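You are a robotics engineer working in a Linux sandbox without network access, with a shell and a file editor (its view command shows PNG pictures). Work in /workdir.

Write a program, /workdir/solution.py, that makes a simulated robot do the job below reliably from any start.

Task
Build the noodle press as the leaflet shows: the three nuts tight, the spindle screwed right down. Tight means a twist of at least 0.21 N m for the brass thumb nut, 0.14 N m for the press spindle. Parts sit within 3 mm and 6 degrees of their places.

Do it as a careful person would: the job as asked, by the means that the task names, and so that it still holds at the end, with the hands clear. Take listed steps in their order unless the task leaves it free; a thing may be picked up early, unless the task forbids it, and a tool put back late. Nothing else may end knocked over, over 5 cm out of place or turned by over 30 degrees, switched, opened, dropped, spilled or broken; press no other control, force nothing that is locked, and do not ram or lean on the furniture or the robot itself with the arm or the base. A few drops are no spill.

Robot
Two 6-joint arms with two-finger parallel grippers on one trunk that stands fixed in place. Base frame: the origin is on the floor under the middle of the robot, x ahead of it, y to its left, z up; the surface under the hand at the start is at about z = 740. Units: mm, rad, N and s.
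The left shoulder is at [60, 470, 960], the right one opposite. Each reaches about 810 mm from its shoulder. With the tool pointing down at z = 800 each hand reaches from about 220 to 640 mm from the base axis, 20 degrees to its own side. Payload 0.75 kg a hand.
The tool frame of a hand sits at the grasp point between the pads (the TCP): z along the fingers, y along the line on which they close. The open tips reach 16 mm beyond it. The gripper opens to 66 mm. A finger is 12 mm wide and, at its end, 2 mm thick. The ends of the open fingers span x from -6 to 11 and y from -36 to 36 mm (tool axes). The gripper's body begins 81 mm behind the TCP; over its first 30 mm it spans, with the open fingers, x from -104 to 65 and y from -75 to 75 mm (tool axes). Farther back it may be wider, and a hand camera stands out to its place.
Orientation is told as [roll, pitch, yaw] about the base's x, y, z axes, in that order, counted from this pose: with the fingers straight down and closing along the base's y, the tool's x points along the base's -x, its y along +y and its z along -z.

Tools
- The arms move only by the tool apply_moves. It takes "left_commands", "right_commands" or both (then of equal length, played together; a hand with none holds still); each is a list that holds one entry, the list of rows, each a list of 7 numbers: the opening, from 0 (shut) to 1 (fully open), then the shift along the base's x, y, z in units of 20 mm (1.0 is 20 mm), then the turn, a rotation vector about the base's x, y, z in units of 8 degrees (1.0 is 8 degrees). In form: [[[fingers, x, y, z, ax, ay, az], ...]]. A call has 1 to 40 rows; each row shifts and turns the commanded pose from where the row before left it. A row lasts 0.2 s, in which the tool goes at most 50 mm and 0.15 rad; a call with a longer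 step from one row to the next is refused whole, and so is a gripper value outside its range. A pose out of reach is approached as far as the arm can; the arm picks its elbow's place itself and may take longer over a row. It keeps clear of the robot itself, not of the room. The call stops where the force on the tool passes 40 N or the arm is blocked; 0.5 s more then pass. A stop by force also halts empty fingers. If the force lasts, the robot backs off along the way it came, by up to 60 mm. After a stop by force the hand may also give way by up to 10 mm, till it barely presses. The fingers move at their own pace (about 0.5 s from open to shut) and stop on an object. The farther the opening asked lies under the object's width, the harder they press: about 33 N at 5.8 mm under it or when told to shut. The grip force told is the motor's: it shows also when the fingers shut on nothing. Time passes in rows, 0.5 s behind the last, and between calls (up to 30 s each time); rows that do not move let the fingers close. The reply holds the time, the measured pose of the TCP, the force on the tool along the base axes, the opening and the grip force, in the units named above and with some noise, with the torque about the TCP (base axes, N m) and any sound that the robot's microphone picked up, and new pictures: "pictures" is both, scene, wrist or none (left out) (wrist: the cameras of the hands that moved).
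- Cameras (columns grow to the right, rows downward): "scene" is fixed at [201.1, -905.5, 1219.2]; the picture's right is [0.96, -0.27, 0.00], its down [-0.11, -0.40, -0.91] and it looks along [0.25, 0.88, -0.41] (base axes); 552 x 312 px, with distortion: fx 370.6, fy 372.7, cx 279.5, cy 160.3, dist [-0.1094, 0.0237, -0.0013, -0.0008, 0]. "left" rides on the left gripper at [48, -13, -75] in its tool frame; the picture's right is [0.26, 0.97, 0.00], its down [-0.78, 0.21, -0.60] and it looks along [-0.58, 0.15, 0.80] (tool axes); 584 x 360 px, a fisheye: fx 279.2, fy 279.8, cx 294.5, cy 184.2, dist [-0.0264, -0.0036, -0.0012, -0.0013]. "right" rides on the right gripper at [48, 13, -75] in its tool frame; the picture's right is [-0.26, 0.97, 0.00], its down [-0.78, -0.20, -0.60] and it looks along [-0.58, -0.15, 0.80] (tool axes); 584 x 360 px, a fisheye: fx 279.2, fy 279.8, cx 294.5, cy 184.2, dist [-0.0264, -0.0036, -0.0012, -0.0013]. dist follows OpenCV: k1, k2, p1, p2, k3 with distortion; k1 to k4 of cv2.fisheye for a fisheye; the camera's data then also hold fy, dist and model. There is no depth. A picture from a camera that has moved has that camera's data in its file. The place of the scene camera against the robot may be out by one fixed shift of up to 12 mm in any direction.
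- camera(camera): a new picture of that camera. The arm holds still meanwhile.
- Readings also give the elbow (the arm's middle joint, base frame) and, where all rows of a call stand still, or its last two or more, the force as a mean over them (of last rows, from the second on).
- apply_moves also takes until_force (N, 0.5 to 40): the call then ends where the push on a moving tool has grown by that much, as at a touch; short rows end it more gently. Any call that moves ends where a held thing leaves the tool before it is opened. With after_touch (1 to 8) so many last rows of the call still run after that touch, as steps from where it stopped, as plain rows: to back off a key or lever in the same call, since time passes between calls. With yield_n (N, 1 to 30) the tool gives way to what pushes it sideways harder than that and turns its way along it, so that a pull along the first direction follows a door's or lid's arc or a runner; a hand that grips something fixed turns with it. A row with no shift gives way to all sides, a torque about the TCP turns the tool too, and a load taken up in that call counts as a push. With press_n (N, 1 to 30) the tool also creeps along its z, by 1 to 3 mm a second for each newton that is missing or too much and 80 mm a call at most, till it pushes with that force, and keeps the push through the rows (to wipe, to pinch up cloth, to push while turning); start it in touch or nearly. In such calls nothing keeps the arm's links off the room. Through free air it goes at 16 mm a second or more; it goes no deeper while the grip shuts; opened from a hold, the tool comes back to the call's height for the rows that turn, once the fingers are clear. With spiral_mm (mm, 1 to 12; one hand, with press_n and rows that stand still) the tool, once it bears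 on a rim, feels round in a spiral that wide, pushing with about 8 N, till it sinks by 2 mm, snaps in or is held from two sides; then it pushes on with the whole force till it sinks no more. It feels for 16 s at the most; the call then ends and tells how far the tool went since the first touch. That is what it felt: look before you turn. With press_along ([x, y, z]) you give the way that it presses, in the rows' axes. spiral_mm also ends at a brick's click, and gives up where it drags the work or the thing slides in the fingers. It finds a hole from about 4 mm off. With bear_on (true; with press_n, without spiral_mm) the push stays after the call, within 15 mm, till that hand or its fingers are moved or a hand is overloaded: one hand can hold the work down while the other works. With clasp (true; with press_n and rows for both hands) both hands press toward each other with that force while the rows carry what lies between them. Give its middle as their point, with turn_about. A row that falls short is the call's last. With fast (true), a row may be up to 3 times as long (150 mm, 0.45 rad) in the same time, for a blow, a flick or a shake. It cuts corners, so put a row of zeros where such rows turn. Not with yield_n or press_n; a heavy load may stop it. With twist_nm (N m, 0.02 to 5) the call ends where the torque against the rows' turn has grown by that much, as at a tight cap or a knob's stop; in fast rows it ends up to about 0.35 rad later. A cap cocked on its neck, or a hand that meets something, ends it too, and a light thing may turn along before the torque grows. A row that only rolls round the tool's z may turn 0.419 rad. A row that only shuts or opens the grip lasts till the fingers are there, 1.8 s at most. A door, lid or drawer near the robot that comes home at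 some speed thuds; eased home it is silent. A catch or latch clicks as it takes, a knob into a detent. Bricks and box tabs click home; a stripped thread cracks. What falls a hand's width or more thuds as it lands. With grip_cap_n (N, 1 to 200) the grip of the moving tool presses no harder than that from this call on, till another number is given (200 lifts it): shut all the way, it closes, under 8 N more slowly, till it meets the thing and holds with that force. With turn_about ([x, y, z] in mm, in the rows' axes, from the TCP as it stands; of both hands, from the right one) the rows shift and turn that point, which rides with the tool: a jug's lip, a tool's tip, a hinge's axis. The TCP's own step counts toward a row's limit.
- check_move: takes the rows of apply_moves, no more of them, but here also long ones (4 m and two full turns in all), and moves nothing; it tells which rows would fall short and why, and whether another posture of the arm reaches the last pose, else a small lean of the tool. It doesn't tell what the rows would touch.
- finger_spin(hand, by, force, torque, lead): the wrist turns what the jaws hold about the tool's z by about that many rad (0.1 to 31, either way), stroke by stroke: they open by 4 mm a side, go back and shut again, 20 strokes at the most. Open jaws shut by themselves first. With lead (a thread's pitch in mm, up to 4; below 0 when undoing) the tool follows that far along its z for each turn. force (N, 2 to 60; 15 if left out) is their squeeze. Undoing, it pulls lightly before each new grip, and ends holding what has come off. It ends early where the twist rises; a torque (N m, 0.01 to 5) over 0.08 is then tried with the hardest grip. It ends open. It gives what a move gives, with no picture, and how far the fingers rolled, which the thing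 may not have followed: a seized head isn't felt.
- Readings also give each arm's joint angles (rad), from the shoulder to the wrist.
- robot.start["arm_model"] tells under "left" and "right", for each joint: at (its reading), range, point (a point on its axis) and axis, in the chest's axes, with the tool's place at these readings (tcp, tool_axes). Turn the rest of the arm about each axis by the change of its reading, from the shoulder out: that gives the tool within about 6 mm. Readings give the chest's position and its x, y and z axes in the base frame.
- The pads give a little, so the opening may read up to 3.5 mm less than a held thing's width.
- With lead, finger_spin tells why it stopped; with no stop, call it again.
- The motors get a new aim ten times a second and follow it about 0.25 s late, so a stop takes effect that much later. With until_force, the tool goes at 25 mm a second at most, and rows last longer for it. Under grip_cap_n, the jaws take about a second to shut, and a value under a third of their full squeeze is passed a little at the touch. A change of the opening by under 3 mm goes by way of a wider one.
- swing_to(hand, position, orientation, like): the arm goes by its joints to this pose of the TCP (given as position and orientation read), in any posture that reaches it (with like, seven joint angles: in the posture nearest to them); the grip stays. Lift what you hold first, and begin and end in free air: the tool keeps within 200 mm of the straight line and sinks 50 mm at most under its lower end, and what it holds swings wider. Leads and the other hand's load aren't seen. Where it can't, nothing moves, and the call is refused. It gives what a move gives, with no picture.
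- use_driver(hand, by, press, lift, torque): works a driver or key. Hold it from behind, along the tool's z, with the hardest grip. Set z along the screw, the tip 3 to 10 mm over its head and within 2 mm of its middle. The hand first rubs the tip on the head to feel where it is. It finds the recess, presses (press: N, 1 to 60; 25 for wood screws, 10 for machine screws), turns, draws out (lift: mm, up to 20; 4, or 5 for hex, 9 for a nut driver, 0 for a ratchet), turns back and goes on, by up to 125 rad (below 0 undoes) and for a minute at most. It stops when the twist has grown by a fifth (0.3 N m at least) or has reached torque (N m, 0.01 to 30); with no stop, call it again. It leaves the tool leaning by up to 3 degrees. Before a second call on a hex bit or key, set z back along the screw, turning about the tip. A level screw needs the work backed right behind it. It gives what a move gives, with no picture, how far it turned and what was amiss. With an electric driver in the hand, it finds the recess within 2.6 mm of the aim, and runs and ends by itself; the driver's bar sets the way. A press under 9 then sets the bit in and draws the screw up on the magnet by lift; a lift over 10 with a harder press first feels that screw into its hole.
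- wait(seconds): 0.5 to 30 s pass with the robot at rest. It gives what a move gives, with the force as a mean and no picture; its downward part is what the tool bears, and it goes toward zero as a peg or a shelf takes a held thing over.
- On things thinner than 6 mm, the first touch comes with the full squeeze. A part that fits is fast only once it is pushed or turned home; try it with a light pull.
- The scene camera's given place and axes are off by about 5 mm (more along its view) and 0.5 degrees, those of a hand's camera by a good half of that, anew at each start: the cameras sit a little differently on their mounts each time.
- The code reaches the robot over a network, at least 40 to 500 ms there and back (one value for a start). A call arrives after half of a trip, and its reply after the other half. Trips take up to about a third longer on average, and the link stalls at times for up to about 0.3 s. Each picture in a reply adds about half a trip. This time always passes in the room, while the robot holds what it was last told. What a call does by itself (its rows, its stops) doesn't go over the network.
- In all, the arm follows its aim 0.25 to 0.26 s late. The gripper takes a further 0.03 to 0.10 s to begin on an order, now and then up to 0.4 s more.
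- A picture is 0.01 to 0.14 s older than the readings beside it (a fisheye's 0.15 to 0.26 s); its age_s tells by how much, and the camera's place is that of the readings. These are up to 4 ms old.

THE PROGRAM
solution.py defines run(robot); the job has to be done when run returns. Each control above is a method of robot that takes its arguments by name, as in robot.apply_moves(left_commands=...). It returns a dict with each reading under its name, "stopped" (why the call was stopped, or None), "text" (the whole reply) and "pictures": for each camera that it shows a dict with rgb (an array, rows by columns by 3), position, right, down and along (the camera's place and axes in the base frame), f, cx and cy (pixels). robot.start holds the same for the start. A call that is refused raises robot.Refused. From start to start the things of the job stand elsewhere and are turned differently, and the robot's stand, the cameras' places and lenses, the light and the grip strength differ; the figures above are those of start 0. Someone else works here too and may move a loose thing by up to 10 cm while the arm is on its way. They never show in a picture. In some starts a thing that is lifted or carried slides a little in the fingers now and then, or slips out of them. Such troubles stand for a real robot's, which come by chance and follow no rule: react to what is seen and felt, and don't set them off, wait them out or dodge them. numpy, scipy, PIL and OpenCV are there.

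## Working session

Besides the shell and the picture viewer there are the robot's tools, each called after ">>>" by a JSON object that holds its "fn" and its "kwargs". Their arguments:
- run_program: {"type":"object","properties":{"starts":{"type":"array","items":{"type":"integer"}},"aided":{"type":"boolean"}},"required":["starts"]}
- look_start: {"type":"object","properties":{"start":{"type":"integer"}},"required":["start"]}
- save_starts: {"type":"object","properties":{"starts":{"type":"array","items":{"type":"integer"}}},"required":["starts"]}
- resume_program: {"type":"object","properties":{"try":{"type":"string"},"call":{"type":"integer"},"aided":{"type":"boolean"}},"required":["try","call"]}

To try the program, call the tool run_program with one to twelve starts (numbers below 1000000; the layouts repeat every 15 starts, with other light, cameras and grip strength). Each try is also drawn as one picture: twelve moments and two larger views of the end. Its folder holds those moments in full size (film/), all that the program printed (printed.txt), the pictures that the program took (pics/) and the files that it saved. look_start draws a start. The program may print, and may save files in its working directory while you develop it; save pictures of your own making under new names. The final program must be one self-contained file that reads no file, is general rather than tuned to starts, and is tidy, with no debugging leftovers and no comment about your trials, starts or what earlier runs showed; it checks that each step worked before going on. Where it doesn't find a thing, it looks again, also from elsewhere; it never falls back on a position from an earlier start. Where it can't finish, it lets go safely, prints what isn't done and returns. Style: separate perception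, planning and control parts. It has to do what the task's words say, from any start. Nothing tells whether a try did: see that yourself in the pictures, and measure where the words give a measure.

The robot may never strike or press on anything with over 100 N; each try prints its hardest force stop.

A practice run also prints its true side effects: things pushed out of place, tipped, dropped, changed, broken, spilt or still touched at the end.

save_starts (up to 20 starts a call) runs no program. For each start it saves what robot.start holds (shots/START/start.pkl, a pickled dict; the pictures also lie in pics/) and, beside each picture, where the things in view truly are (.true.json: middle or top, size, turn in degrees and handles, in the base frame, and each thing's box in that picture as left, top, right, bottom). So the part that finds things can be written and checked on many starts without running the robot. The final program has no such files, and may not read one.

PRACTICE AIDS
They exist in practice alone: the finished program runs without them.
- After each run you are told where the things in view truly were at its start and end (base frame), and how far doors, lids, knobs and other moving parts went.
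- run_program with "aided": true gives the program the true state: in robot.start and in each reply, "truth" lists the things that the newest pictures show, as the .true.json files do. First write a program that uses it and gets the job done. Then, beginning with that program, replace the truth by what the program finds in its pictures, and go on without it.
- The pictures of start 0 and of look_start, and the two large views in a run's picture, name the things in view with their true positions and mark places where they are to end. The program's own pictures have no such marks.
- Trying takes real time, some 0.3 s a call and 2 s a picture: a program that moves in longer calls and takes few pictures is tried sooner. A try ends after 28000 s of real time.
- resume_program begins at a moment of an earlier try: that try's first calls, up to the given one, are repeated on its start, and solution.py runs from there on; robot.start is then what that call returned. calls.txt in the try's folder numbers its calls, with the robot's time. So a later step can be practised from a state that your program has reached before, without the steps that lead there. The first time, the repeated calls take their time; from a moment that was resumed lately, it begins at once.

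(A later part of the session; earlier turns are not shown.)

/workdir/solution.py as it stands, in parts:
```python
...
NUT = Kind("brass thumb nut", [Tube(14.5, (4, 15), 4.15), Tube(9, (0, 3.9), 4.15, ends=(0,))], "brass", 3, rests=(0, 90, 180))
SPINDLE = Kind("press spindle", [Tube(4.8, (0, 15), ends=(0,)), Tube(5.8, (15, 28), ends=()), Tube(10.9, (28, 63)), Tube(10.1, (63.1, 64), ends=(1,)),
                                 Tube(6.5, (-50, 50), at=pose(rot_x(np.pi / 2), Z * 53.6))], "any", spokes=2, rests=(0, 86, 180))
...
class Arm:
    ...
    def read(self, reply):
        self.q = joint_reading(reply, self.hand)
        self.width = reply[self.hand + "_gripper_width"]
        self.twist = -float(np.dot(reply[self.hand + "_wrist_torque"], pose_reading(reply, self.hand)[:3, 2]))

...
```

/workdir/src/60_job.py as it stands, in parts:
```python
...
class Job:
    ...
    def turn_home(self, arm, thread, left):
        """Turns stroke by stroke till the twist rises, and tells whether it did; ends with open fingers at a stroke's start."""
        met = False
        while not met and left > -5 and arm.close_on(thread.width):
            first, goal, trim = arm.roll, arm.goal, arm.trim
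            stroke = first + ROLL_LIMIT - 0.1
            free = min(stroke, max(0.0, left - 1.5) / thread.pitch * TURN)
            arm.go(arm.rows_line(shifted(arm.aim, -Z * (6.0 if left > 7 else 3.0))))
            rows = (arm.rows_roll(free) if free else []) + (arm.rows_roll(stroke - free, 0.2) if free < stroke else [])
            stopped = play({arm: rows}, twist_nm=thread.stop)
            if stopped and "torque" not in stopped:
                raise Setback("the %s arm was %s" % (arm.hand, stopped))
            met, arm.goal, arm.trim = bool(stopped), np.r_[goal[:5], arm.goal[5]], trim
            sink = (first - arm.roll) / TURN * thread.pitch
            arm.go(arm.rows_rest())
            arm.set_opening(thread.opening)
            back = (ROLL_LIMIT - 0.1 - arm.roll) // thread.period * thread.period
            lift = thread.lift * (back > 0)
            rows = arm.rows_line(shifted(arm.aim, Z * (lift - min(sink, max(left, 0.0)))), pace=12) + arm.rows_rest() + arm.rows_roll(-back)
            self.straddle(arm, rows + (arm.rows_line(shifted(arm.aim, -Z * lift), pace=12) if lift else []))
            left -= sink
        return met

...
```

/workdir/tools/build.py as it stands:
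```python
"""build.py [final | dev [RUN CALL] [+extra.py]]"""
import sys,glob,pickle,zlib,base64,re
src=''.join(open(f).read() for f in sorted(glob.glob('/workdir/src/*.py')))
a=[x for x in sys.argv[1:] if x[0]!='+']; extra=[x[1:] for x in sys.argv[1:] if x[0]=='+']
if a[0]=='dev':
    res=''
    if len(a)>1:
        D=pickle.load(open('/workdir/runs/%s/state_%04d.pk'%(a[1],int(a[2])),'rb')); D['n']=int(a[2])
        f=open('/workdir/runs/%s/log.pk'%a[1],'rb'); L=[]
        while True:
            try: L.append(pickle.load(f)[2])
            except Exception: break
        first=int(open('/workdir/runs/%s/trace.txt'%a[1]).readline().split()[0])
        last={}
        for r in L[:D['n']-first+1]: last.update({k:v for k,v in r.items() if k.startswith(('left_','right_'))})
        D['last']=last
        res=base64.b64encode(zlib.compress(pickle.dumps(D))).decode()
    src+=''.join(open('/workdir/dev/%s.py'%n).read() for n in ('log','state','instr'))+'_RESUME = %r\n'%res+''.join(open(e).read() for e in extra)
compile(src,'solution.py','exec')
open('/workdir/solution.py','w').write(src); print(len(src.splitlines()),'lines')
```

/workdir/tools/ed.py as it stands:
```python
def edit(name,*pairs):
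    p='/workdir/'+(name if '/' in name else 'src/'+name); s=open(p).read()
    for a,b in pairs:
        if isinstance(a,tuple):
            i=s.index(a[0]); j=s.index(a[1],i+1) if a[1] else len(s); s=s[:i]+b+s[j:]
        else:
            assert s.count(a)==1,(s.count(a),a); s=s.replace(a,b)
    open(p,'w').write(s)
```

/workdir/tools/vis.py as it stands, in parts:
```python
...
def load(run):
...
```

View /tmp/s157.png

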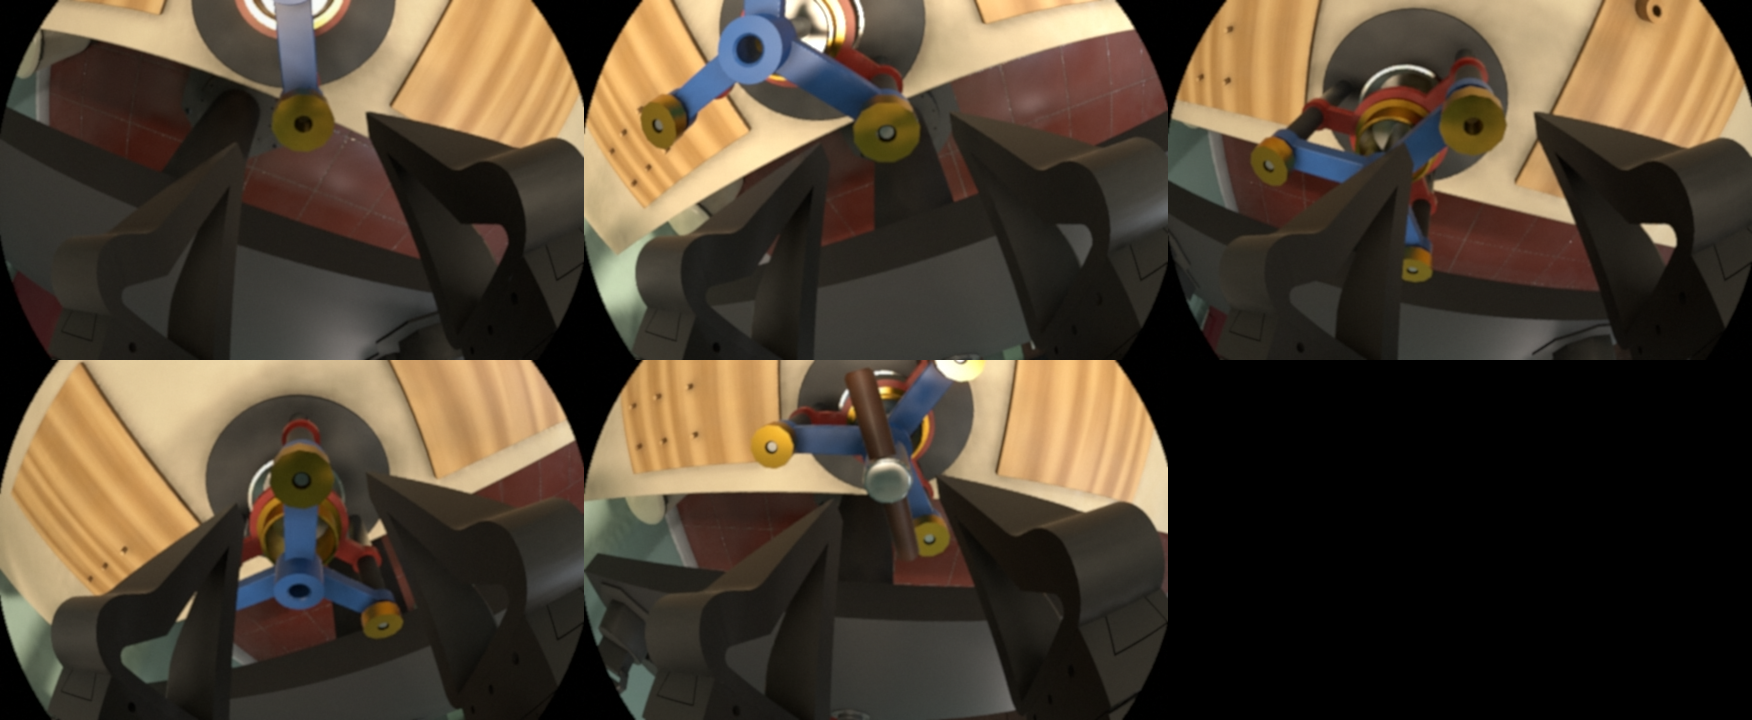

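View /tmp/s154.png

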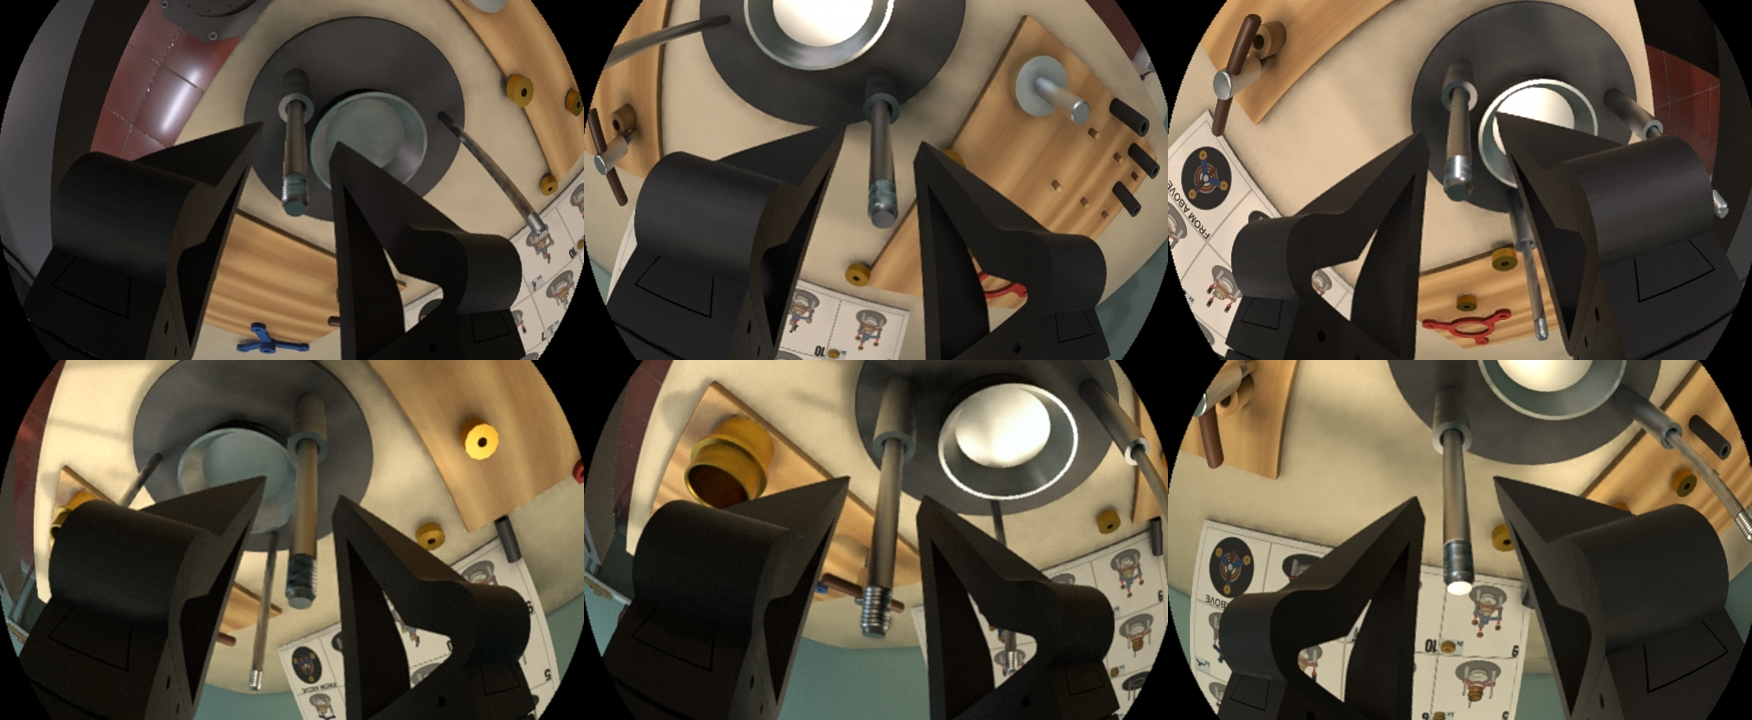

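```bash
cd /workdir; sed -n 760,900p runs/027_start157/calls.txt | awk '{printf "%s:%s:%s  ", $1,$2,$4} END{print ""}'; grep -n "AIMED_TWIST\|TWIST_DOUBT\|THREADS =\|class Thread\|Thread(" -A1 src/*.py; grep -n "def close_on" -A22 src/*.py; grep -n "def rows_roll" -A14 src/*.py; grep -n "def go" -A25 src/*.py; grep -n "def twist" -A6 src/*.py;  grep -n "^def play" -A30 src/*.py
```

```text
760:1611.0:apply_moves  761:1615.2:apply_moves  762:1617.4:apply_moves  763:1619.6:apply_moves  764:1620.6:apply_moves  765:1621.4:apply_moves  766:1623.6:apply_moves  767:1624.4:apply_moves  768:1625.4:apply_moves  769:1629.4:apply_moves  770:1631.6:apply_moves  771:1633.8:apply_moves  772:1634.8:apply_moves  773:1635.6:apply_moves  774:1637.9:apply_moves  775:1638.7:apply_moves  776:1639.7:apply_moves  777:1643.8:apply_moves  778:1646.0:apply_moves  779:1648.2:apply_moves  780:1650.4:apply_moves  781:1651.4:apply_moves  782:1652.2:apply_moves  783:1654.5:apply_moves  784:1655.3:apply_moves  785:1656.4:apply_moves  786:1660.4:apply_moves  787:1662.6:apply_moves  788:1664.8:apply_moves  789:1665.8:apply_moves  790:1666.6:apply_moves  791:1668.8:apply_moves  792:1669.6:apply_moves  793:1670.6:apply_moves  794:1674.6:apply_moves  795:1676.9:apply_moves  796:1679.1:apply_moves  797:1681.3:apply_moves  798:1682.3:apply_moves  799:1683.1:apply_moves  800:1685.2:apply_moves  801:1686.0:apply_moves  802:1687.0:apply_moves  803:1691.1:apply_moves  804:1693.4:apply_moves  805:1695.6:apply_moves  806:1697.8:apply_moves  807:1699.2:apply_moves  808:1700.2:apply_moves  809:1701.8:apply_moves  810:1702.8:apply_moves  811:1704.8:apply_moves  812:1704.9:camera  813:1713.0:apply_moves  
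src/60_job.py:19:THREADS = {NUT: Thread(1.25, 135.0, 21.0, 28.0, 48.0, 0.1, 8.0, 0.19, 0.21),
src/60_job.py:20:           SPINDLE: Thread(1.5, 122.0, 58.0, 21.8, 38.0, np.pi, 29.0, 0.145, 0.14)}
src/60_job.py:21:AIMED_TWIST, TWIST_DOUBT = 0.32, 0.06
src/60_job.py-22-
--
src/60_job.py:357:            if left < 3.2 and twist >= thread.tight + TWIST_DOUBT:
src/60_job.py-358-                print("A %s is home, tightened with %.2f N m." % (part.kind.name, twist))
--
src/60_job.py:399:            while twist < AIMED_TWIST and arm.roll > 0.3 - ROLL_LIMIT and arm.width > thread.width - 2.8:
src/60_job.py:400:                arm.go(arm.rows_roll(np.clip(0.6 * (AIMED_TWIST - twist), 0.04, 0.15), 0.08), hold=3)
src/60_job.py-401-                twist = max(twist, arm.twist - friction)
src/50_control.py:186:    def close_on(self, width):
src/50_control.py-187-        """Shuts the fingers, and tells whether they hold something of that width."""
src/50_control.py-188-        self.set_opening(0)
src/50_control.py-189-        return self.holds(width)
src/50_control.py-190-
src/50_control.py-191-    def holds(self, width):
src/50_control.py-192-        return max(1.0, width - 4.5) < self.width < width + 3.0
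src/50_control.py-193-
src/50_control.py-194-    def rows_roll(self, angle, pace=ROW_ROLL):
src/50_control.py-195-        """Rows that turn the last joint alone; a positive angle drives a screw home."""
src/50_control.py-196-        count = 1 + int(abs(angle) / pace)
src/50_control.py-197-        self.goal = self.goal + [0, 0, 0, 0, 0, -SIDE[self.hand] * angle]
src/50_control.py-198-        return [self.row(np.r_[self.command[:3, 2] * angle / count, 0, 0, 0]) for _ in range(count)]
src/50_control.py-199-
src/50_control.py-200-    def look(self):
src/50_control.py-201-        picture = self.robot.camera(camera=self.hand)["pictures"][self.hand]
src/50_control.py-202-        return View(picture, self.calibration, self.q, self.width)
src/50_control.py-203-
src/50_control.py-204-
src/50_control.py-205-def play(rows, **options):
src/50_control.py-206-    """Sends the rows of one or both arms; returns why they were stopped, or None."""
src/50_control.py-207-    robot, count = next(iter(rows)).robot, max(len(r) for r in rows.values())
src/50_control.py-208-    rows = {arm: r + [arm.row()] * (count - len(r)) for arm, r in rows.items()}
src/50_control.py:194:    def rows_roll(self, angle, pace=ROW_ROLL):
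src/50_control.py-195-        """Rows that turn the last joint alone; a positive angle drives a screw home."""
src/50_control.py-196-        count = 1 + int(abs(angle) / pace)
src/50_control.py-197-        self.goal = self.goal + [0, 0, 0, 0, 0, -SIDE[self.hand] * angle]
src/50_control.py-198-        return [self.row(np.r_[self.command[:3, 2] * angle / count, 0, 0, 0]) for _ in range(count)]
src/50_control.py-199-
src/50_control.py-200-    def look(self):
src/50_control.py-201-        picture = self.robot.camera(camera=self.hand)["pictures"][self.hand]
src/50_control.py-202-        return View(picture, self.calibration, self.q, self.width)
src/50_control.py-203-
src/50_control.py-204-
src/50_control.py-205-def play(rows, **options):
src/50_control.py-206-    """Sends the rows of one or both arms; returns why they were stopped, or None."""
src/50_control.py-207-    robot, count = next(iter(rows)).robot, max(len(r) for r in rows.values())
src/50_control.py-208-    rows = {arm: r + [arm.row()] * (count - len(r)) for arm, r in rows.items()}
src/50_control.py:139:    def go(self, rows, hold=0):
src/50_control.py-140-        """Plays rows that nothing is meant to stop."""
src/50_control.py-141-        stopped = play({self: rows + [self.row()] * hold})
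src/50_control.py-142-        if stopped:
src/50_control.py-143-            raise Setback("the %s arm was %s" % (self.hand, stopped))
src/50_control.py-144-
src/50_control.py-145-    def travel(self, rows):
src/50_control.py-146-        """Plays rows through free air, where a wide miss tells that the command is not what it was thought to be."""
src/50_control.py-147-        self.go(rows, hold=1)
src/50_control.py-148-        if length(self.miss[3:]) > 16:
src/50_control.py-149-            self.rebase()
src/50_control.py-150-
src/50_control.py-151-    def ease_off(self):
src/50_control.py-152-        """Takes back most of a downward push, with no lead that would lift the load."""
src/50_control.py-153-        q = self.calibration.joints(shifted(self.aim, Z * (self.miss[5] - 4)))
src/50_control.py-154-        if self.miss[5] > 6 and q is not None:
src/50_control.py-155-            self.goal = q
src/50_control.py-156-            self.go(self.rows_rest(), hold=1)
src/50_control.py-157-
src/50_control.py-158-    def feel_down(self, farthest):
src/50_control.py-159-        """Sinks till the tool or its load meets something."""
src/50_control.py-160-        count = 1 + int(farthest / 5)
src/50_control.py-161-        play({self: [self.row(np.r_[0, 0, 0, -Z * farthest / count]) for _ in range(count)]}, until_force=12)
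src/50_control.py-162-        self.rebase()
src/50_control.py-163-
src/50_control.py-164-    def settle(self, rows=(), tolerance=0.6, rounds=3):
src/10_geometry.py:79:def twist_between(A, B):
src/10_geometry.py-80-    """The twist for which nudged(A, twist) is B."""
src/10_geometry.py-81-    return np.r_[rotation_vector(B[:3, :3] @ A[:3, :3].T), B[:3, 3] - A[:3, 3]]
src/10_geometry.py-82-
src/10_geometry.py-83-
src/10_geometry.py-84-def tilt_of(T):
src/10_geometry.py-85-    return math.acos(min(1.0, max(-1.0, T[2, 2])))
src/50_control.py:205:def play(rows, **options):
src/50_control.py-206-    """Sends the rows of one or both arms; returns why they were stopped, or None."""
src/50_control.py-207-    robot, count = next(iter(rows)).robot, max(len(r) for r in rows.values())
src/50_control.py-208-    rows = {arm: r + [arm.row()] * (count - len(r)) for arm, r in rows.items()}
src/50_control.py-209-    for first in range(0, count, ROWS_PER_CALL):
src/50_control.py-210-        commands = {arm.hand + "_commands": [r[first:first + ROWS_PER_CALL]] for arm, r in rows.items()}
src/50_control.py-211-        try:
src/50_control.py-212-            reply = robot.apply_moves(**commands, **options)
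src/50_control.py-213-        except robot.Refused as refusal:
src/50_control.py-214-            reply = {**robot.wait(seconds=0.5), "stopped": "refused: %s" % refusal}
src/50_control.py-215-        stopped = reply["stopped"] or ("led out of its reach" if "out of reach" in reply["text"] else None)
src/50_control.py-216-        for arm in rows:
src/50_control.py-217-            arm.read(reply)
src/50_control.py-218-            arm.sent = arm.goal, arm.command
src/50_control.py-219-            if stopped:
src/50_control.py-220-                arm.rebase()
src/50_control.py-221-        if stopped:
src/50_control.py-222-            return stopped
src/50_control.py-223-    return None
```

```bash
cd /workdir; ls runs/024_start121; tail -25 runs/024_start121/trace.txt | cut -c1-330; python - <<'E'
import pickle
f=open('runs/024_start121/log.pk','rb')
L=[]
try:
    while True: L.append(pickle.load(f))
except EOFError: pass
print(len(L), type(L[0]))
x=L[-1] if len(L)>1 else L[0][-20]
print(str(x)[:1500])
E
sed -n 1,25p src/60_job.py; grep -n "self.twist\|ROLL_LIMIT =\|ROW_ROLL" src/*.py
```

```text
calls.txt
film
film.png
log.pk
pics
printed.txt
solution.py
state_0027.pk
state_0044.pk
state_0057.pk
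state_0072.pk
state_0090.pk
state_0110.pk
state_0135.pk
state_0161.pk
state_0177.pk
state_0203.pk
state_0227.pk
state_0248.pk
state_0270.pk
state_0291.pk
state_0313.pk
state_0326.pk
state_0349.pk
state_0373.pk
state_0394.pk
state_0410.pk
state_0423.pk
state_0465.pk
state_0543.pk
state_0632.pk
state_0675.pk
state_0746.pk
state_0766.pk
trace.txt
 799 1661.9    close True w20.8 miss (1.0,-0.8,-3.0)(-0.1,0.2,-0.2)
 801 1664.9    stroke [('-2.80', '0.06', 'w20.8', '(1.1,0.7,-0.7)(1.9,-0.9,0.7)')] {'twist_nm': 0.145}
 808 1678.1    close True w20.8 miss (0.8,-0.6,-3.0)(-0.2,0.2,-0.1)
 810 1681.8    stroke [('-2.80', '0.10', 'w20.8', '(1.2,0.4,-0.7)(1.7,-0.9,0.9)')] {'twist_nm': 0.145}
 817 1695.0    close True w20.8 miss (1.0,-0.4,0.5)(-0.1,-0.1,-0.2)
 819 1698.7    stroke [('-2.80', '0.02', 'w20.8', '(1.1,0.2,2.7)(1.9,-0.9,0.7)')] {'twist_nm': 0.145}
 826 1711.9    close True w20.8 miss (1.1,0.0,0.9)(0.2,0.1,-0.2)
 828 1714.8    stroke [('-2.80', '0.09', 'w20.8', '(1.0,-0.2,2.6)(1.9,-0.7,0.9)')] {'twist_nm': 0.145}
 835 1727.9    close True w20.8 miss (0.7,-1.2,-1.3)(-0.1,0.1,-0.3)
 837 1731.3    stroke [('-2.80', '0.07', 'w21.2', '(1.2,1.1,0.8)(1.7,-0.9,1.0)')] {'twist_nm': 0.145}
 844 1744.4    close True w21.2 miss (0.6,-2.5,-4.8)(-0.3,0.4,-0.4)
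 846 1747.8    stroke [('-2.80', '0.10', 'w21.2', '(1.3,2.2,-2.4)(2.1,-1.2,1.0)')] {'twist_nm': 0.145}
 853 1760.9    close True w21.2 miss (1.2,0.3,-2.3)(0.1,-0.0,-0.3)
 855 1765.4    stroke [('-2.80', '0.08', 'w21.2', '(1.0,-0.4,-0.2)(1.6,-0.8,1.1)')] {'twist_nm': 0.145}
 862 1778.6    close True w21.2 miss (1.2,-0.9,-1.9)(-0.2,0.3,-0.0)
 864 1783.9    stroke [('-2.80', '0.06', 'w21.2', '(1.2,0.6,0.3)(1.8,-0.9,1.0)')] {'twist_nm': 0.145}
 868 1790.6    close True w21.2 miss (1.9,0.8,2.5)(1.7,1.8,0.2)
 870 1793.7    stroke [('-0.33', '-0.23', 'w21.2', '(0.0,0.0,0.0)(0.0,0.0,0.0)')] {'twist_nm': 0.145}
 870 1793.7    stopped: stopped in row 5 (right hand): the torque grew by the amount asked; the commanded pose is now the measured one ['-0.23'] {'twist_nm': 0.145}
 875 1799.3    close True w21.2 miss (0.4,-0.9,-0.2)(2.4,-0.2,0.1)
 882 1809.9    tighten 0.46 -0.37:0.08:38.0 -0.37:0.12:21.2 -0.51:0.20:21.2 -0.63:0.18:21.2 -0.75:0.26:21.2 -0.84:0.26:21.2 -0.92:0.27:20.8 -0.99:0.31:20.8 -1.04:0.53:20.8 miss (-2.6,-0.1,0.3)(1.6,-0.8,1.4)
 882 1809.9    let go, miss (-2.6,-0.1,0.3)(1.6,-0.8,1.4) w20.8
 885 1812.8     track 0.65 press foot (381.0,-36.4,813.8) t0.3 err(-0.0,1.6,-0.2) t0
 885 1812.8     screw 0.65 press spindle (381.8,-36.5,892.3) t0.4 err(0.8,1.5,-1.7) t0 gap (0.5,0.1,-0.8)(0.3,-0.2,179.0)
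 886 1817.9 END cpu 109 rss 245
887 <class 'tuple'>
('apply_moves', {'right_commands': [[[0.5757575757575758, 0.36803371834402016, -0.821399233453333, 0.545803186024375, 0.02808739868429873, -0.026865324067648483, 0.06854858825681921], [0.5757575757575758, 0.4105100797384438, -0.9313061534328426, 0.3760400068326703, -0.016996450201850585, 0.005852320022447741, 0.09079197136256813], [0.5757575757575758, 0.43659119264010543, -1.2161566842397113, 0.44670670764611486, -0.02127009491748753, 0.008739580845064718, 0.11568543818012514], [0.5757575757575758, 0.39615815584048447, -1.500883439398453, 0.48856222360777224, -0.024965242482651466, 0.012442666385781204, 0.1396952631474149], [0.5757575757575758, 0.2754765372216383, -1.7337315216432743, 0.48513353092649253, -0.027252204435060667, 0.01662639746716285, 0.1591071564917625], [0.5757575757575758, 0.08856714272730529, -1.8995593811458817, 0.43911152298074396, -0.02805612258416453, 0.021052321899398842, 0.17398036440155187], [0.5757575757575758, -0.1445057211272882, -2.0009466734054984, 0.35860971918049245, -0.02758228702168701, 0.02559453023295025, 0.18578066670752272], [0.5757575757575758, -0.39091352638201615, -1.9815160583128204, 0.24415227308819568, -0.025267299674115378, 0.02920537422696062, 0.18986438344889298], [0.5757575757575758, -0.6092323330312723, -1.8587587581956597, 0.11586945457462434, -0.02166558967710771, 0.03147926100346962, 0.1871769591765021], [0.5757575757575758, -0.763094447196849, -1.6482872550285037, -0.007086663425798179, -0.01727453587936186, 0.0319457586070


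# ======================================================================================
# The job
# ======================================================================================

# Places from which the left hand looks at the table, as x, y, z, lean and roll; the right hand's are their mirror images.
STATIONS = [(500, 560, 980, 0.1, 1.4), (420, 560, 980, -0.15, 2.0), (520, 400, 980, 0.35, 2.7), (430, 300, 1000, 0.0, 1.4),
            (290, 390, 1000, -0.15, 0.0), (560, 210, 990, 0.45, -2.7), (400, 10, 990, 0.45, -2.7), (390, 130, 1000, 0.0, -1.4),
            (270, 170, 1000, -0.15, 0.0)]
PARKED = (330, 420, 1030, 0.0, 0.0)
PATIENCE = 22
# The places at which a part is tried in its seat, as steps away from the shoulder and sideways; a push drifts outward.
PECKS = np.array(sorted(grid(span(4, 2), span(3.4, 1.7), [0]), key=length)[:13]) - 0.5 * X

# The heights are those of the part's underside above the table when it is home, and of the TCP above that underside.
# A stroke ends where the twist has grown by `stop`; `tight` is the twist that the task asks for.
Thread = collections.namedtuple("Thread", "pitch home tcp width opening period lift stop tight")
THREADS = {NUT: Thread(1.25, 135.0, 21.0, 28.0, 48.0, 0.1, 8.0, 0.19, 0.21),
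           SPINDLE: Thread(1.5, 122.0, 58.0, 21.8, 38.0, np.pi, 29.0, 0.145, 0.14)}
AIMED_TWIST, TWIST_DOUBT = 0.32, 0.06


def station_pose(hand, x, y, z, lean, roll):
    return outward(hand, np.array([x, y * SIDE[hand], z], float), lean, roll * SIDE[hand])
src/10_geometry.py:114:ROLL_LIMIT = 2.9
src/30_view.py:33:        self.twist = np.zeros(6)
src/30_view.py:37:        self.pose = nudged(self.calibration.tool(self.q) @ self.calibration.mount(), self.twist)
src/50_control.py:9:ROW_TURN, ROW_SHIFT, ROW_ROLL, ROWS_PER_CALL = 0.14, 46.0, 0.41, 40
src/50_control.py:38:        self.twist = -float(np.dot(reply[self.hand + "_wrist_torque"], pose_reading(reply, self.hand)[:3, 2]))
src/50_control.py:194:    def rows_roll(self, angle, pace=ROW_ROLL):
```

```bash
cd /workdir; for d in runs/024_start1*/trace.txt; do echo $d; n=$(grep -n "tighten" $d | tail -1 | cut -d: -f1); sed -n "$((n-4)),${n}p" $d | grep -v close | cut -c1-520; done
```

```text
runs/024_start120/trace.txt
 709 1655.8    stroke [('-1.87', '-0.26', 'w21.1', '(0.0,0.0,0.0)(0.0,0.0,0.0)')] {'twist_nm': 0.145}
 709 1655.8    stopped: stopped in row 12 (left hand): the torque grew by the amount asked; the commanded pose is now the measured one ['-0.26'] {'twist_nm': 0.145}
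 723 1682.1    tighten 0.39 1.21:0.09:38.1 1.21:0.02:20.7 1.07:0.32:20.7 1.01:0.24:20.7 0.96:0.20:20.7 0.90:0.17:20.7 0.85:0.32:21.1 0.80:0.48:21.1 miss (3.0,-1.0,8.9)(-0.4,-0.7,1.3)
runs/024_start121/trace.txt
 870 1793.7    stroke [('-0.33', '-0.23', 'w21.2', '(0.0,0.0,0.0)(0.0,0.0,0.0)')] {'twist_nm': 0.145}
 870 1793.7    stopped: stopped in row 5 (right hand): the torque grew by the amount asked; the commanded pose is now the measured one ['-0.23'] {'twist_nm': 0.145}
 882 1809.9    tighten 0.46 -0.37:0.08:38.0 -0.37:0.12:21.2 -0.51:0.20:21.2 -0.63:0.18:21.2 -0.75:0.26:21.2 -0.84:0.26:21.2 -0.92:0.27:20.8 -0.99:0.31:20.8 -1.04:0.53:20.8 miss (-2.6,-0.1,0.3)(1.6,-0.8,1.4)
runs/024_start124/trace.txt
 807 1710.4    stroke [('-0.07', '-0.21', 'w21.1', '(0.0,0.0,0.0)(0.0,0.0,0.0)')] {'twist_nm': 0.145}
 807 1710.4    stopped: stopped in row 3 (right hand): the torque grew by the amount asked; the commanded pose is now the measured one ['-0.21'] {'twist_nm': 0.145}
 832 1745.9    tighten 0.51 -0.13:0.05:38.0 -0.13:-0.06:20.8 -0.27:0.29:20.8 -0.32:0.33:20.8 -0.35:0.28:20.8 -0.40:0.21:20.8 -0.44:0.20:20.8 -0.48:0.16:20.8 -0.52:0.21:20.8 -0.56:0.22:20.8 -0.60:0.31:20.8 -0.64:0.26:20.8 -0.68:0.32:20.8 -0.72:0.24:20.8 -0.76:0.26:20.8 -0.80:0.24:20.8 -0.84:0.31:20.8 -0.88:0.36:21.1 -0.91:0.55:21.4 miss (0.7,-0.3,5.3)(-1.1,-0.9,1.4)
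runs/024_start125/trace.txt
 763 1700.5    stroke [('-0.01', '-0.29', 'w20.9', '(0.0,0.0,0.0)(0.0,0.0,0.0)')] {'twist_nm': 0.145}
 763 1700.5    stopped: stopped in row 3 (right hand): the torque grew by the amount asked; the commanded pose is now the measured one ['-0.29'] {'twist_nm': 0.145}
 775 1717.3    tighten 0.38 -0.05:0.05:37.8 -0.06:0.08:20.9 -0.20:0.29:20.9 -0.26:0.33:20.9 -0.29:0.26:20.9 -0.33:0.26:20.9 -0.38:0.19:20.9 -0.42:0.31:20.9 -0.46:0.43:21.1 miss (0.1,0.3,3.8)(-0.3,-0.6,1.3)
runs/024_start127/trace.txt
 852 1875.6    stroke [('-0.06', '-0.18', 'w20.9', '(0.0,0.0,0.0)(0.0,0.0,0.0)')] {'twist_nm': 0.145}
 852 1875.6    stopped: stopped in row 3 (right hand): the torque grew by the amount asked; the commanded pose is now the measured one ['-0.18'] {'twist_nm': 0.145}
 864 1894.5    tighten 0.32 -0.12:0.02:38.1 -0.11:0.04:20.9 -0.25:0.28:20.9 -0.30:0.30:20.9 -0.34:0.29:20.9 -0.38:0.34:20.9 miss (0.3,0.4,3.4)(-0.0,-0.5,0.8)
runs/024_start128/trace.txt
 804 1787.7    stroke [('-0.19', '-0.21', 'w20.7', '(0.0,0.0,0.0)(0.0,0.0,0.0)')] {'twist_nm': 0.145}
 804 1787.7    stopped: stopped in row 4 (right hand): the torque grew by the amount asked; the commanded pose is now the measured one ['-0.21'] {'twist_nm': 0.145}
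 816 1804.3    tighten 0.34 -0.26:0.05:37.7 -0.27:0.07:21.1 -0.41:0.30:21.1 -0.46:0.33:20.7 -0.49:0.32:20.7 -0.54:0.23:20.7 -0.58:0.21:20.7 -0.62:0.25:21.1 -0.65:0.40:21.1 miss (-0.7,-0.3,-0.3)(-0.7,-2.3,1.0)
runs/024_start129/trace.txt
 710 1520.9    stroke [('-2.62', '-0.29', 'w21.0', '(0.0,0.0,0.0)(0.0,0.0,0.0)')] {'twist_nm': 0.145}
 710 1520.9    stopped: stopped in row 16 (right hand): the torque grew by the amount asked; the commanded pose is now the measured one ['-0.29'] {'twist_nm': 0.145}
 732 1556.4    tighten 0.57 0.46:0.05:38.1 0.47:0.09:21.0 0.33:0.31:21.0 0.29:0.23:20.7 0.25:0.22:20.7 0.20:0.20:21.0 0.17:0.25:21.0 0.13:0.28:21.0 0.09:0.31:21.0 0.06:0.28:20.7 0.01:0.31:21.0 -0.03:0.21:21.0 -0.07:0.25:21.0 -0.11:0.23:21.0 -0.15:0.33:21.0 -0.17:0.62:21.0 miss (0.8,0.7,0.2)(0.9,0.3,1.7)
runs/024_start130/trace.txt
 766 1676.7    stroke [('-2.19', '-0.28', 'w21.3', '(0.0,0.0,0.0)(0.0,0.0,0.0)')] {'twist_nm': 0.145}
 766 1676.7    stopped: stopped in row 14 (right hand): the torque grew by the amount asked; the commanded pose is now the measured one ['-0.28'] {'twist_nm': 0.145}
 789 1714.2    tighten 0.41 0.90:0.04:38.2 0.89:0.11:21.0 0.75:0.30:21.0 0.71:0.30:21.0 0.68:0.28:21.0 0.64:0.26:21.0 0.59:0.24:20.9 0.55:0.22:21.0 0.52:0.28:21.0 0.48:0.29:21.0 0.43:0.28:21.0 0.39:0.28:20.9 0.35:0.25:21.0 0.32:0.24:21.0 0.27:0.18:20.9 0.24:0.22:21.0 0.20:0.32:21.1 0.16:0.45:21.1 miss (1.2,1.4,0.7)(1.0,0.1,1.0)
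runs/024_start131/trace.txt
 708 1480.5    stroke [('-0.08', '-0.18', 'w21.0', '(0.0,0.0,0.0)(0.0,0.0,0.0)')] {'twist_nm': 0.145}
 708 1480.5    stopped: stopped in row 3 (right hand): the torque grew by the amount asked; the commanded pose is now the measured one ['-0.18'] {'twist_nm': 0.145}
 718 1494.1    tighten 0.50 -0.15:0.06:38.0 -0.15:0.03:21.0 -0.30:0.14:21.0 -0.44:0.30:21.0 -0.48:0.32:21.0 -0.52:0.31:21.0 -0.56:0.55:21.2 miss (1.0,0.8,0.0)(0.2,-3.3,1.5)
runs/024_start132/trace.txt
 713 1523.6    stroke [('0.17', '-0.25', 'w21.1', '(0.0,0.0,0.0)(0.0,0.0,0.0)')] {'twist_nm': 0.145}
 713 1523.6    stopped: stopped in row 3 (right hand): the torque grew by the amount asked; the commanded pose is now the measured one ['-0.25'] {'twist_nm': 0.145}
 727 1543.3    tighten 0.45 0.10:0.04:38.0 0.10:0.13:20.8 -0.05:0.22:20.9 -0.13:0.25:20.9 -0.20:0.30:20.9 -0.24:0.32:20.9 -0.29:0.28:21.1 -0.32:0.31:20.9 -0.36:0.26:20.9 -0.40:0.33:20.9 -0.43:0.49:21.1 miss (-1.4,-0.6,2.0)(-0.5,-1.8,1.2)
runs/024_start133/trace.txt
 707 1629.3    stroke [('-0.23', '-0.22', 'w20.7', '(0.0,0.0,0.0)(0.0,0.0,0.0)')] {'twist_nm': 0.145}
 707 1629.3    stopped: stopped in row 4 (right hand): the torque grew by the amount asked; the commanded pose is now the measured one ['-0.22'] {'twist_nm': 0.145}
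 717 1644.5    tighten 0.32 -0.30:0.07:37.7 -0.30:0.04:20.7 -0.45:0.29:20.7 -0.50:0.28:20.7 -0.57:0.21:20.7 -0.63:0.23:20.7 -0.68:0.39:21.1 miss (-0.3,0.4,2.8)(-0.6,-1.9,1.4)
runs/024_start134/trace.txt
 725 1530.7    stroke [('-2.81', '-0.14', 'w21.1', '(0.0,0.0,0.0)(0.0,0.0,0.0)')] {'twist_nm': 0.145}
 725 1530.7    stopped: stopped in row 8 (right hand): the torque grew by the amount asked; the commanded pose is now the measured one ['-0.14'] {'twist_nm': 0.145}
 745 1562.9    tighten 0.36 0.27:0.04:38.0 0.27:0.05:20.8 0.13:0.22:20.8 0.05:0.24:20.8 -0.03:0.25:20.8 -0.09:0.31:20.8 -0.13:0.31:20.8 -0.16:0.27:20.8 -0.21:0.25:20.8 -0.25:0.27:20.8 -0.29:0.24:20.8 -0.33:0.20:20.8 -0.37:0.25:20.8 -0.41:0.40:21.1 miss (0.7,0.6,-0.3)(0.8,0.2,0.9)
```

```bash
cd /workdir; python - <<'E'
exec(open('/workdir/tools/ed.py').read())
edit('60_job.py',
('''# A stroke ends where the twist has grown by `stop`; `tight` is the twist that the task asks for.
Thread = collections.namedtuple("Thread", "pitch home tcp width opening period lift stop tight")
THREADS = {NUT: Thread(1.25, 135.0, 21.0, 28.0, 48.0, 0.1, 8.0, 0.19, 0.21),
           SPINDLE: Thread(1.5, 122.0, 58.0, 21.8, 38.0, np.pi, 29.0, 0.145, 0.14)}
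AIMED_TWIST, TWIST_DOUBT = 0.32, 0.06
''','''# A stroke ends where the twist has grown by `stop`; `tight` is the twist that the task asks for, and `step` the widest
# turn by which it is approached: a small one for the spindle, whose handle does not slip through the fingers.
Thread = collections.namedtuple("Thread", "pitch home tcp width opening period lift stop tight step")
THREADS = {NUT: Thread(1.25, 135.0, 21.0, 28.0, 48.0, 0.1, 8.0, 0.19, 0.21, 0.15),
           SPINDLE: Thread(1.5, 122.0, 58.0, 21.8, 38.0, np.pi, 29.0, 0.145, 0.14, 0.04)}
AIMED_TWIST, TWIST_DOUBT, HEIGHT_DOUBT = 0.32, 0.06, 3.2
'''),
('if left < 3.2 and twist','if left < HEIGHT_DOUBT and twist'),
('max(0.0, left - 1.5) / thread.pitch','max(0.0, left - HEIGHT_DOUBT) / thread.pitch'),
('np.clip(0.6 * (AIMED_TWIST - twist), 0.04, 0.15)','np.clip(0.6 * (AIMED_TWIST - twist), 0.04, thread.step)'))
E
grep -n "HEIGHT_DOUBT" src/*.py; python tools/build.py final; diff solution.py bak/solution_027.py; python -m pyflakes solution.py 2>&1 | head; grep -c "stopped: stopped" runs/024_start1*/trace.txt; grep -h "stroke" runs/024_start121/trace.txt | head -30 | cut -c1-150
```

```text
src/60_job.py:22:AIMED_TWIST, TWIST_DOUBT, HEIGHT_DOUBT = 0.32, 0.06, 3.2
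src/60_job.py:358:            if left < HEIGHT_DOUBT and twist >= thread.tight + TWIST_DOUBT:
src/60_job.py:378:            free = min(stroke, max(0.0, left - HEIGHT_DOUBT) / thread.pitch * TURN)
2500 lines
2024,2029c2024,2028
< # A stroke ends where the twist has grown by `stop`; `tight` is the twist that the task asks for, and `step` the widest
< # turn by which it is approached: a small one for the spindle, whose handle does not slip through the fingers.
< Thread = collections.namedtuple("Thread", "pitch home tcp width opening period lift stop tight step")
< THREADS = {NUT: Thread(1.25, 135.0, 21.0, 28.0, 48.0, 0.1, 8.0, 0.19, 0.21, 0.15),
<            SPINDLE: Thread(1.5, 122.0, 58.0, 21.8, 38.0, np.pi, 29.0, 0.145, 0.14, 0.04)}
< AIMED_TWIST, TWIST_DOUBT, HEIGHT_DOUBT = 0.32, 0.06, 3.2
---
> # A stroke ends where the twist has grown by `stop`; `tight` is the twist that the task asks for.
> Thread = collections.namedtuple("Thread", "pitch home tcp width opening period lift stop tight")
> THREADS = {NUT: Thread(1.25, 135.0, 21.0, 28.0, 48.0, 0.1, 8.0, 0.19, 0.21),
>            SPINDLE: Thread(1.5, 122.0, 58.0, 21.8, 38.0, np.pi, 29.0, 0.145, 0.14)}
> AIMED_TWIST, TWIST_DOUBT = 0.32, 0.06
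2365c2364
<             if left < HEIGHT_DOUBT and twist >= thread.tight + TWIST_DOUBT:
---
>             if left < 3.2 and twist >= thread.tight + TWIST_DOUBT:
2385c2384
<             free = min(stroke, max(0.0, left - HEIGHT_DOUBT) / thread.pitch * TURN)
---
>             free = min(stroke, max(0.0, left - 1.5) / thread.pitch * TURN)
2408c2407
<                 arm.go(arm.rows_roll(np.clip(0.6 * (AIMED_TWIST - twist), 0.04, thread.step), 0.08), hold=3)
---
>                 arm.go(arm.rows_roll(np.clip(0.6 * (AIMED_TWIST - twist), 0.04, 0.15), 0.08), hold=3)
python3.13: No module named pyflakes
runs/024_start120/trace.txt:4
runs/024_start121/trace.txt:6
runs/024_start124/trace.txt:4
runs/024_start125/trace.txt:6
runs/024_start127/trace.txt:4
runs/024_start128/trace.txt:4
runs/024_start129/trace.txt:4
runs/024_start130/trace.txt:4
runs/024_start131/trace.txt:4
runs/024_start132/trace.txt:4
runs/024_start133/trace.txt:4
runs/024_start134/trace.txt:4
 473 1017.3    stroke [('-2.80', '0.07', 'w28.0', '(1.0,0.3,6.3)(0.3,0.0,0.9)')] {'twist_nm': 0.19}
 479 1028.4    stroke [('-2.80', '0.14', 'w27.2', '(1.1,1.6,3.7)(0.4,0.2,1.2)')] {'twist_nm': 0.19}
 487 1044.7    stroke [('-2.80', '0.07', 'w28.0', '(0.8,0.4,3.2)(0.3,0.3,0.9)')] {'twist_nm': 0.19}
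 493 1056.4    stroke [('-2.80', '0.09', 'w27.2', '(0.9,-0.8,1.3)(-0.2,0.5,1.4)')] {'twist_nm': 0.19}
 501 1072.0    stroke [('-2.80', '0.09', 'w28.0', '(0.8,-0.6,0.2)(-0.1,0.6,0.9)')] {'twist_nm': 0.19}
 509 1088.6    stroke [('-2.80', '0.09', 'w27.6', '(0.9,-0.9,2.4)(-0.1,0.6,0.7)')] {'twist_nm': 0.19}
 517 1109.2    stroke [('-1.95', '-0.26', 'w27.2', '(0.0,0.0,0.0)(0.0,0.0,0.0)')] {'twist_nm': 0.19}
 556 1182.0    stroke [('-2.80', '0.10', 'w27.6', '(-0.9,-0.3,-2.2)(0.0,-0.3,1.0)')] {'twist_nm': 0.19}
 562 1193.4    stroke [('-2.80', '0.05', 'w28.0', '(-0.6,-0.3,1.8)(-0.3,-0.4,0.7)')] {'twist_nm': 0.19}
 571 1211.7    stroke [('-2.80', '0.08', 'w27.6', '(-1.7,0.5,-3.3)(0.6,0.1,0.9)')] {'twist_nm': 0.19}
 577 1223.8    stroke [('-2.80', '0.07', 'w28.0', '(0.8,-0.9,4.4)(-0.5,-0.4,0.6)')] {'twist_nm': 0.19}
 583 1236.0    stroke [('-2.80', '0.05', 'w27.6', '(-1.0,0.2,0.5)(0.1,-0.2,0.5)')] {'twist_nm': 0.19}
 592 1256.5    stroke [('-2.80', '0.09', 'w28.0', '(-0.7,0.2,0.9)(0.1,-0.1,0.4)')] {'twist_nm': 0.19}
 598 1270.8    stroke [('-1.92', '-0.17', 'w27.6', '(0.0,0.0,0.0)(0.0,0.0,0.0)')] {'twist_nm': 0.19}
 641 1353.7    stroke [('2.21', '-0.21', 'w27.6', '(0.0,0.0,0.0)(0.0,0.0,0.0)')] {'twist_nm': 0.19}
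 687 1432.3    stroke [('-2.80', '0.07', 'w27.2', '(0.7,-0.5,1.5)(1.4,-0.0,0.4)')] {'twist_nm': 0.19}
 693 1443.7    stroke [('-2.80', '0.07', 'w28.0', '(1.1,0.2,-0.0)(1.3,-0.0,0.7)')] {'twist_nm': 0.19}
 702 1461.5    stroke [('-2.80', '0.10', 'w27.6', '(0.4,-1.3,-0.5)(1.0,0.4,0.3)')] {'twist_nm': 0.19}
 710 1477.0    stroke [('-2.80', '0.05', 'w27.6', '(0.6,-1.1,3.6)(1.4,-0.0,0.2)')] {'twist_nm': 0.19}
 718 1493.8    stroke [('-2.80', '0.07', 'w28.0', '(1.2,0.3,3.5)(1.4,0.0,0.4)')] {'twist_nm': 0.19}
 725 1511.2    stroke [('-2.80', '0.05', 'w27.6', '(0.1,-2.3,-0.2)(0.8,0.4,0.2)')] {'twist_nm': 0.19}
 731 1525.5    stroke [('-1.89', '-0.22', 'w27.6', '(0.0,0.0,0.0)(0.0,0.0,0.0)')] {'twist_nm': 0.19}
 775 1617.3    stroke [('-2.80', '0.09', 'w20.8', '(0.9,-0.2,3.1)(1.9,-1.0,0.5)')] {'twist_nm': 0.145}
 784 1634.2    stroke [('-2.80', '0.08', 'w20.8', '(1.0,0.3,1.7)(1.9,-1.0,0.7)')] {'twist_nm': 0.145}
 792 1648.8    stroke [('-2.80', '0.05', 'w20.8', '(1.2,0.5,2.8)(1.9,-0.9,0.8)')] {'twist_nm': 0.145}
 801 1664.9    stroke [('-2.80', '0.06', 'w20.8', '(1.1,0.7,-0.7)(1.9,-0.9,0.7)')] {'twist_nm': 0.145}
 810 1681.8    stroke [('-2.80', '0.10', 'w20.8', '(1.2,0.4,-0.7)(1.7,-0.9,0.9)')] {'twist_nm': 0.145}
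 819 1698.7    stroke [('-2.80', '0.02', 'w20.8', '(1.1,0.2,2.7)(1.9,-0.9,0.7)')] {'twist_nm': 0.145}
 828 1714.8    stroke [('-2.80', '0.09', 'w20.8', '(1.0,-0.2,2.6)(1.9,-0.7,0.9)')] {'twist_nm': 0.145}
 837 1731.3    stroke [('-2.80', '0.07', 'w21.2', '(1.2,1.1,0.8)(1.7,-0.9,1.0)')] {'twist_nm': 0.145}
```

```bash
cd /workdir; export OPENBLAS_NUM_THREADS=1; nproc; time timeout 500 python tools/mock.py 3 1 0 2>&1 | tail -15; md5sum solution.py; diff solution.py bak/solution_027.py | wc -l
```

```text
2
The left hand has put a piston in its place.
The left hand has put a short black sleeve in its place.
The left hand has put a short black sleeve in its place.
The left hand has put a short black sleeve in its place.
The right hand has put a blue bridge in its place.
The left hand has put a brass thumb nut in its place.
The left hand has put a brass thumb nut in its place.
The left hand has put a brass thumb nut in its place.
A brass thumb nut is home, tightened with 0.33 N m.
A brass thumb nut is home, tightened with 0.39 N m.
A brass thumb nut is home, tightened with 0.36 N m.
The right hand has put a press spindle in its place.
A press spindle is home, tightened with 0.50 N m.
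The noodle press is built.
sim 960 s, 432 calls, cpu 27
2ead40844948316b2a1df276e5bebf0d  solution.py
25
real	0m27.986s
user	0m27.439s
sys	0m0.348s
```

```bash
cd /workdir; cp solution.py bak/solution_028.py; cp -r src bak/src_028; md5sum solution.py
```

```text
2ead40844948316b2a1df276e5bebf0d  solution.py
```

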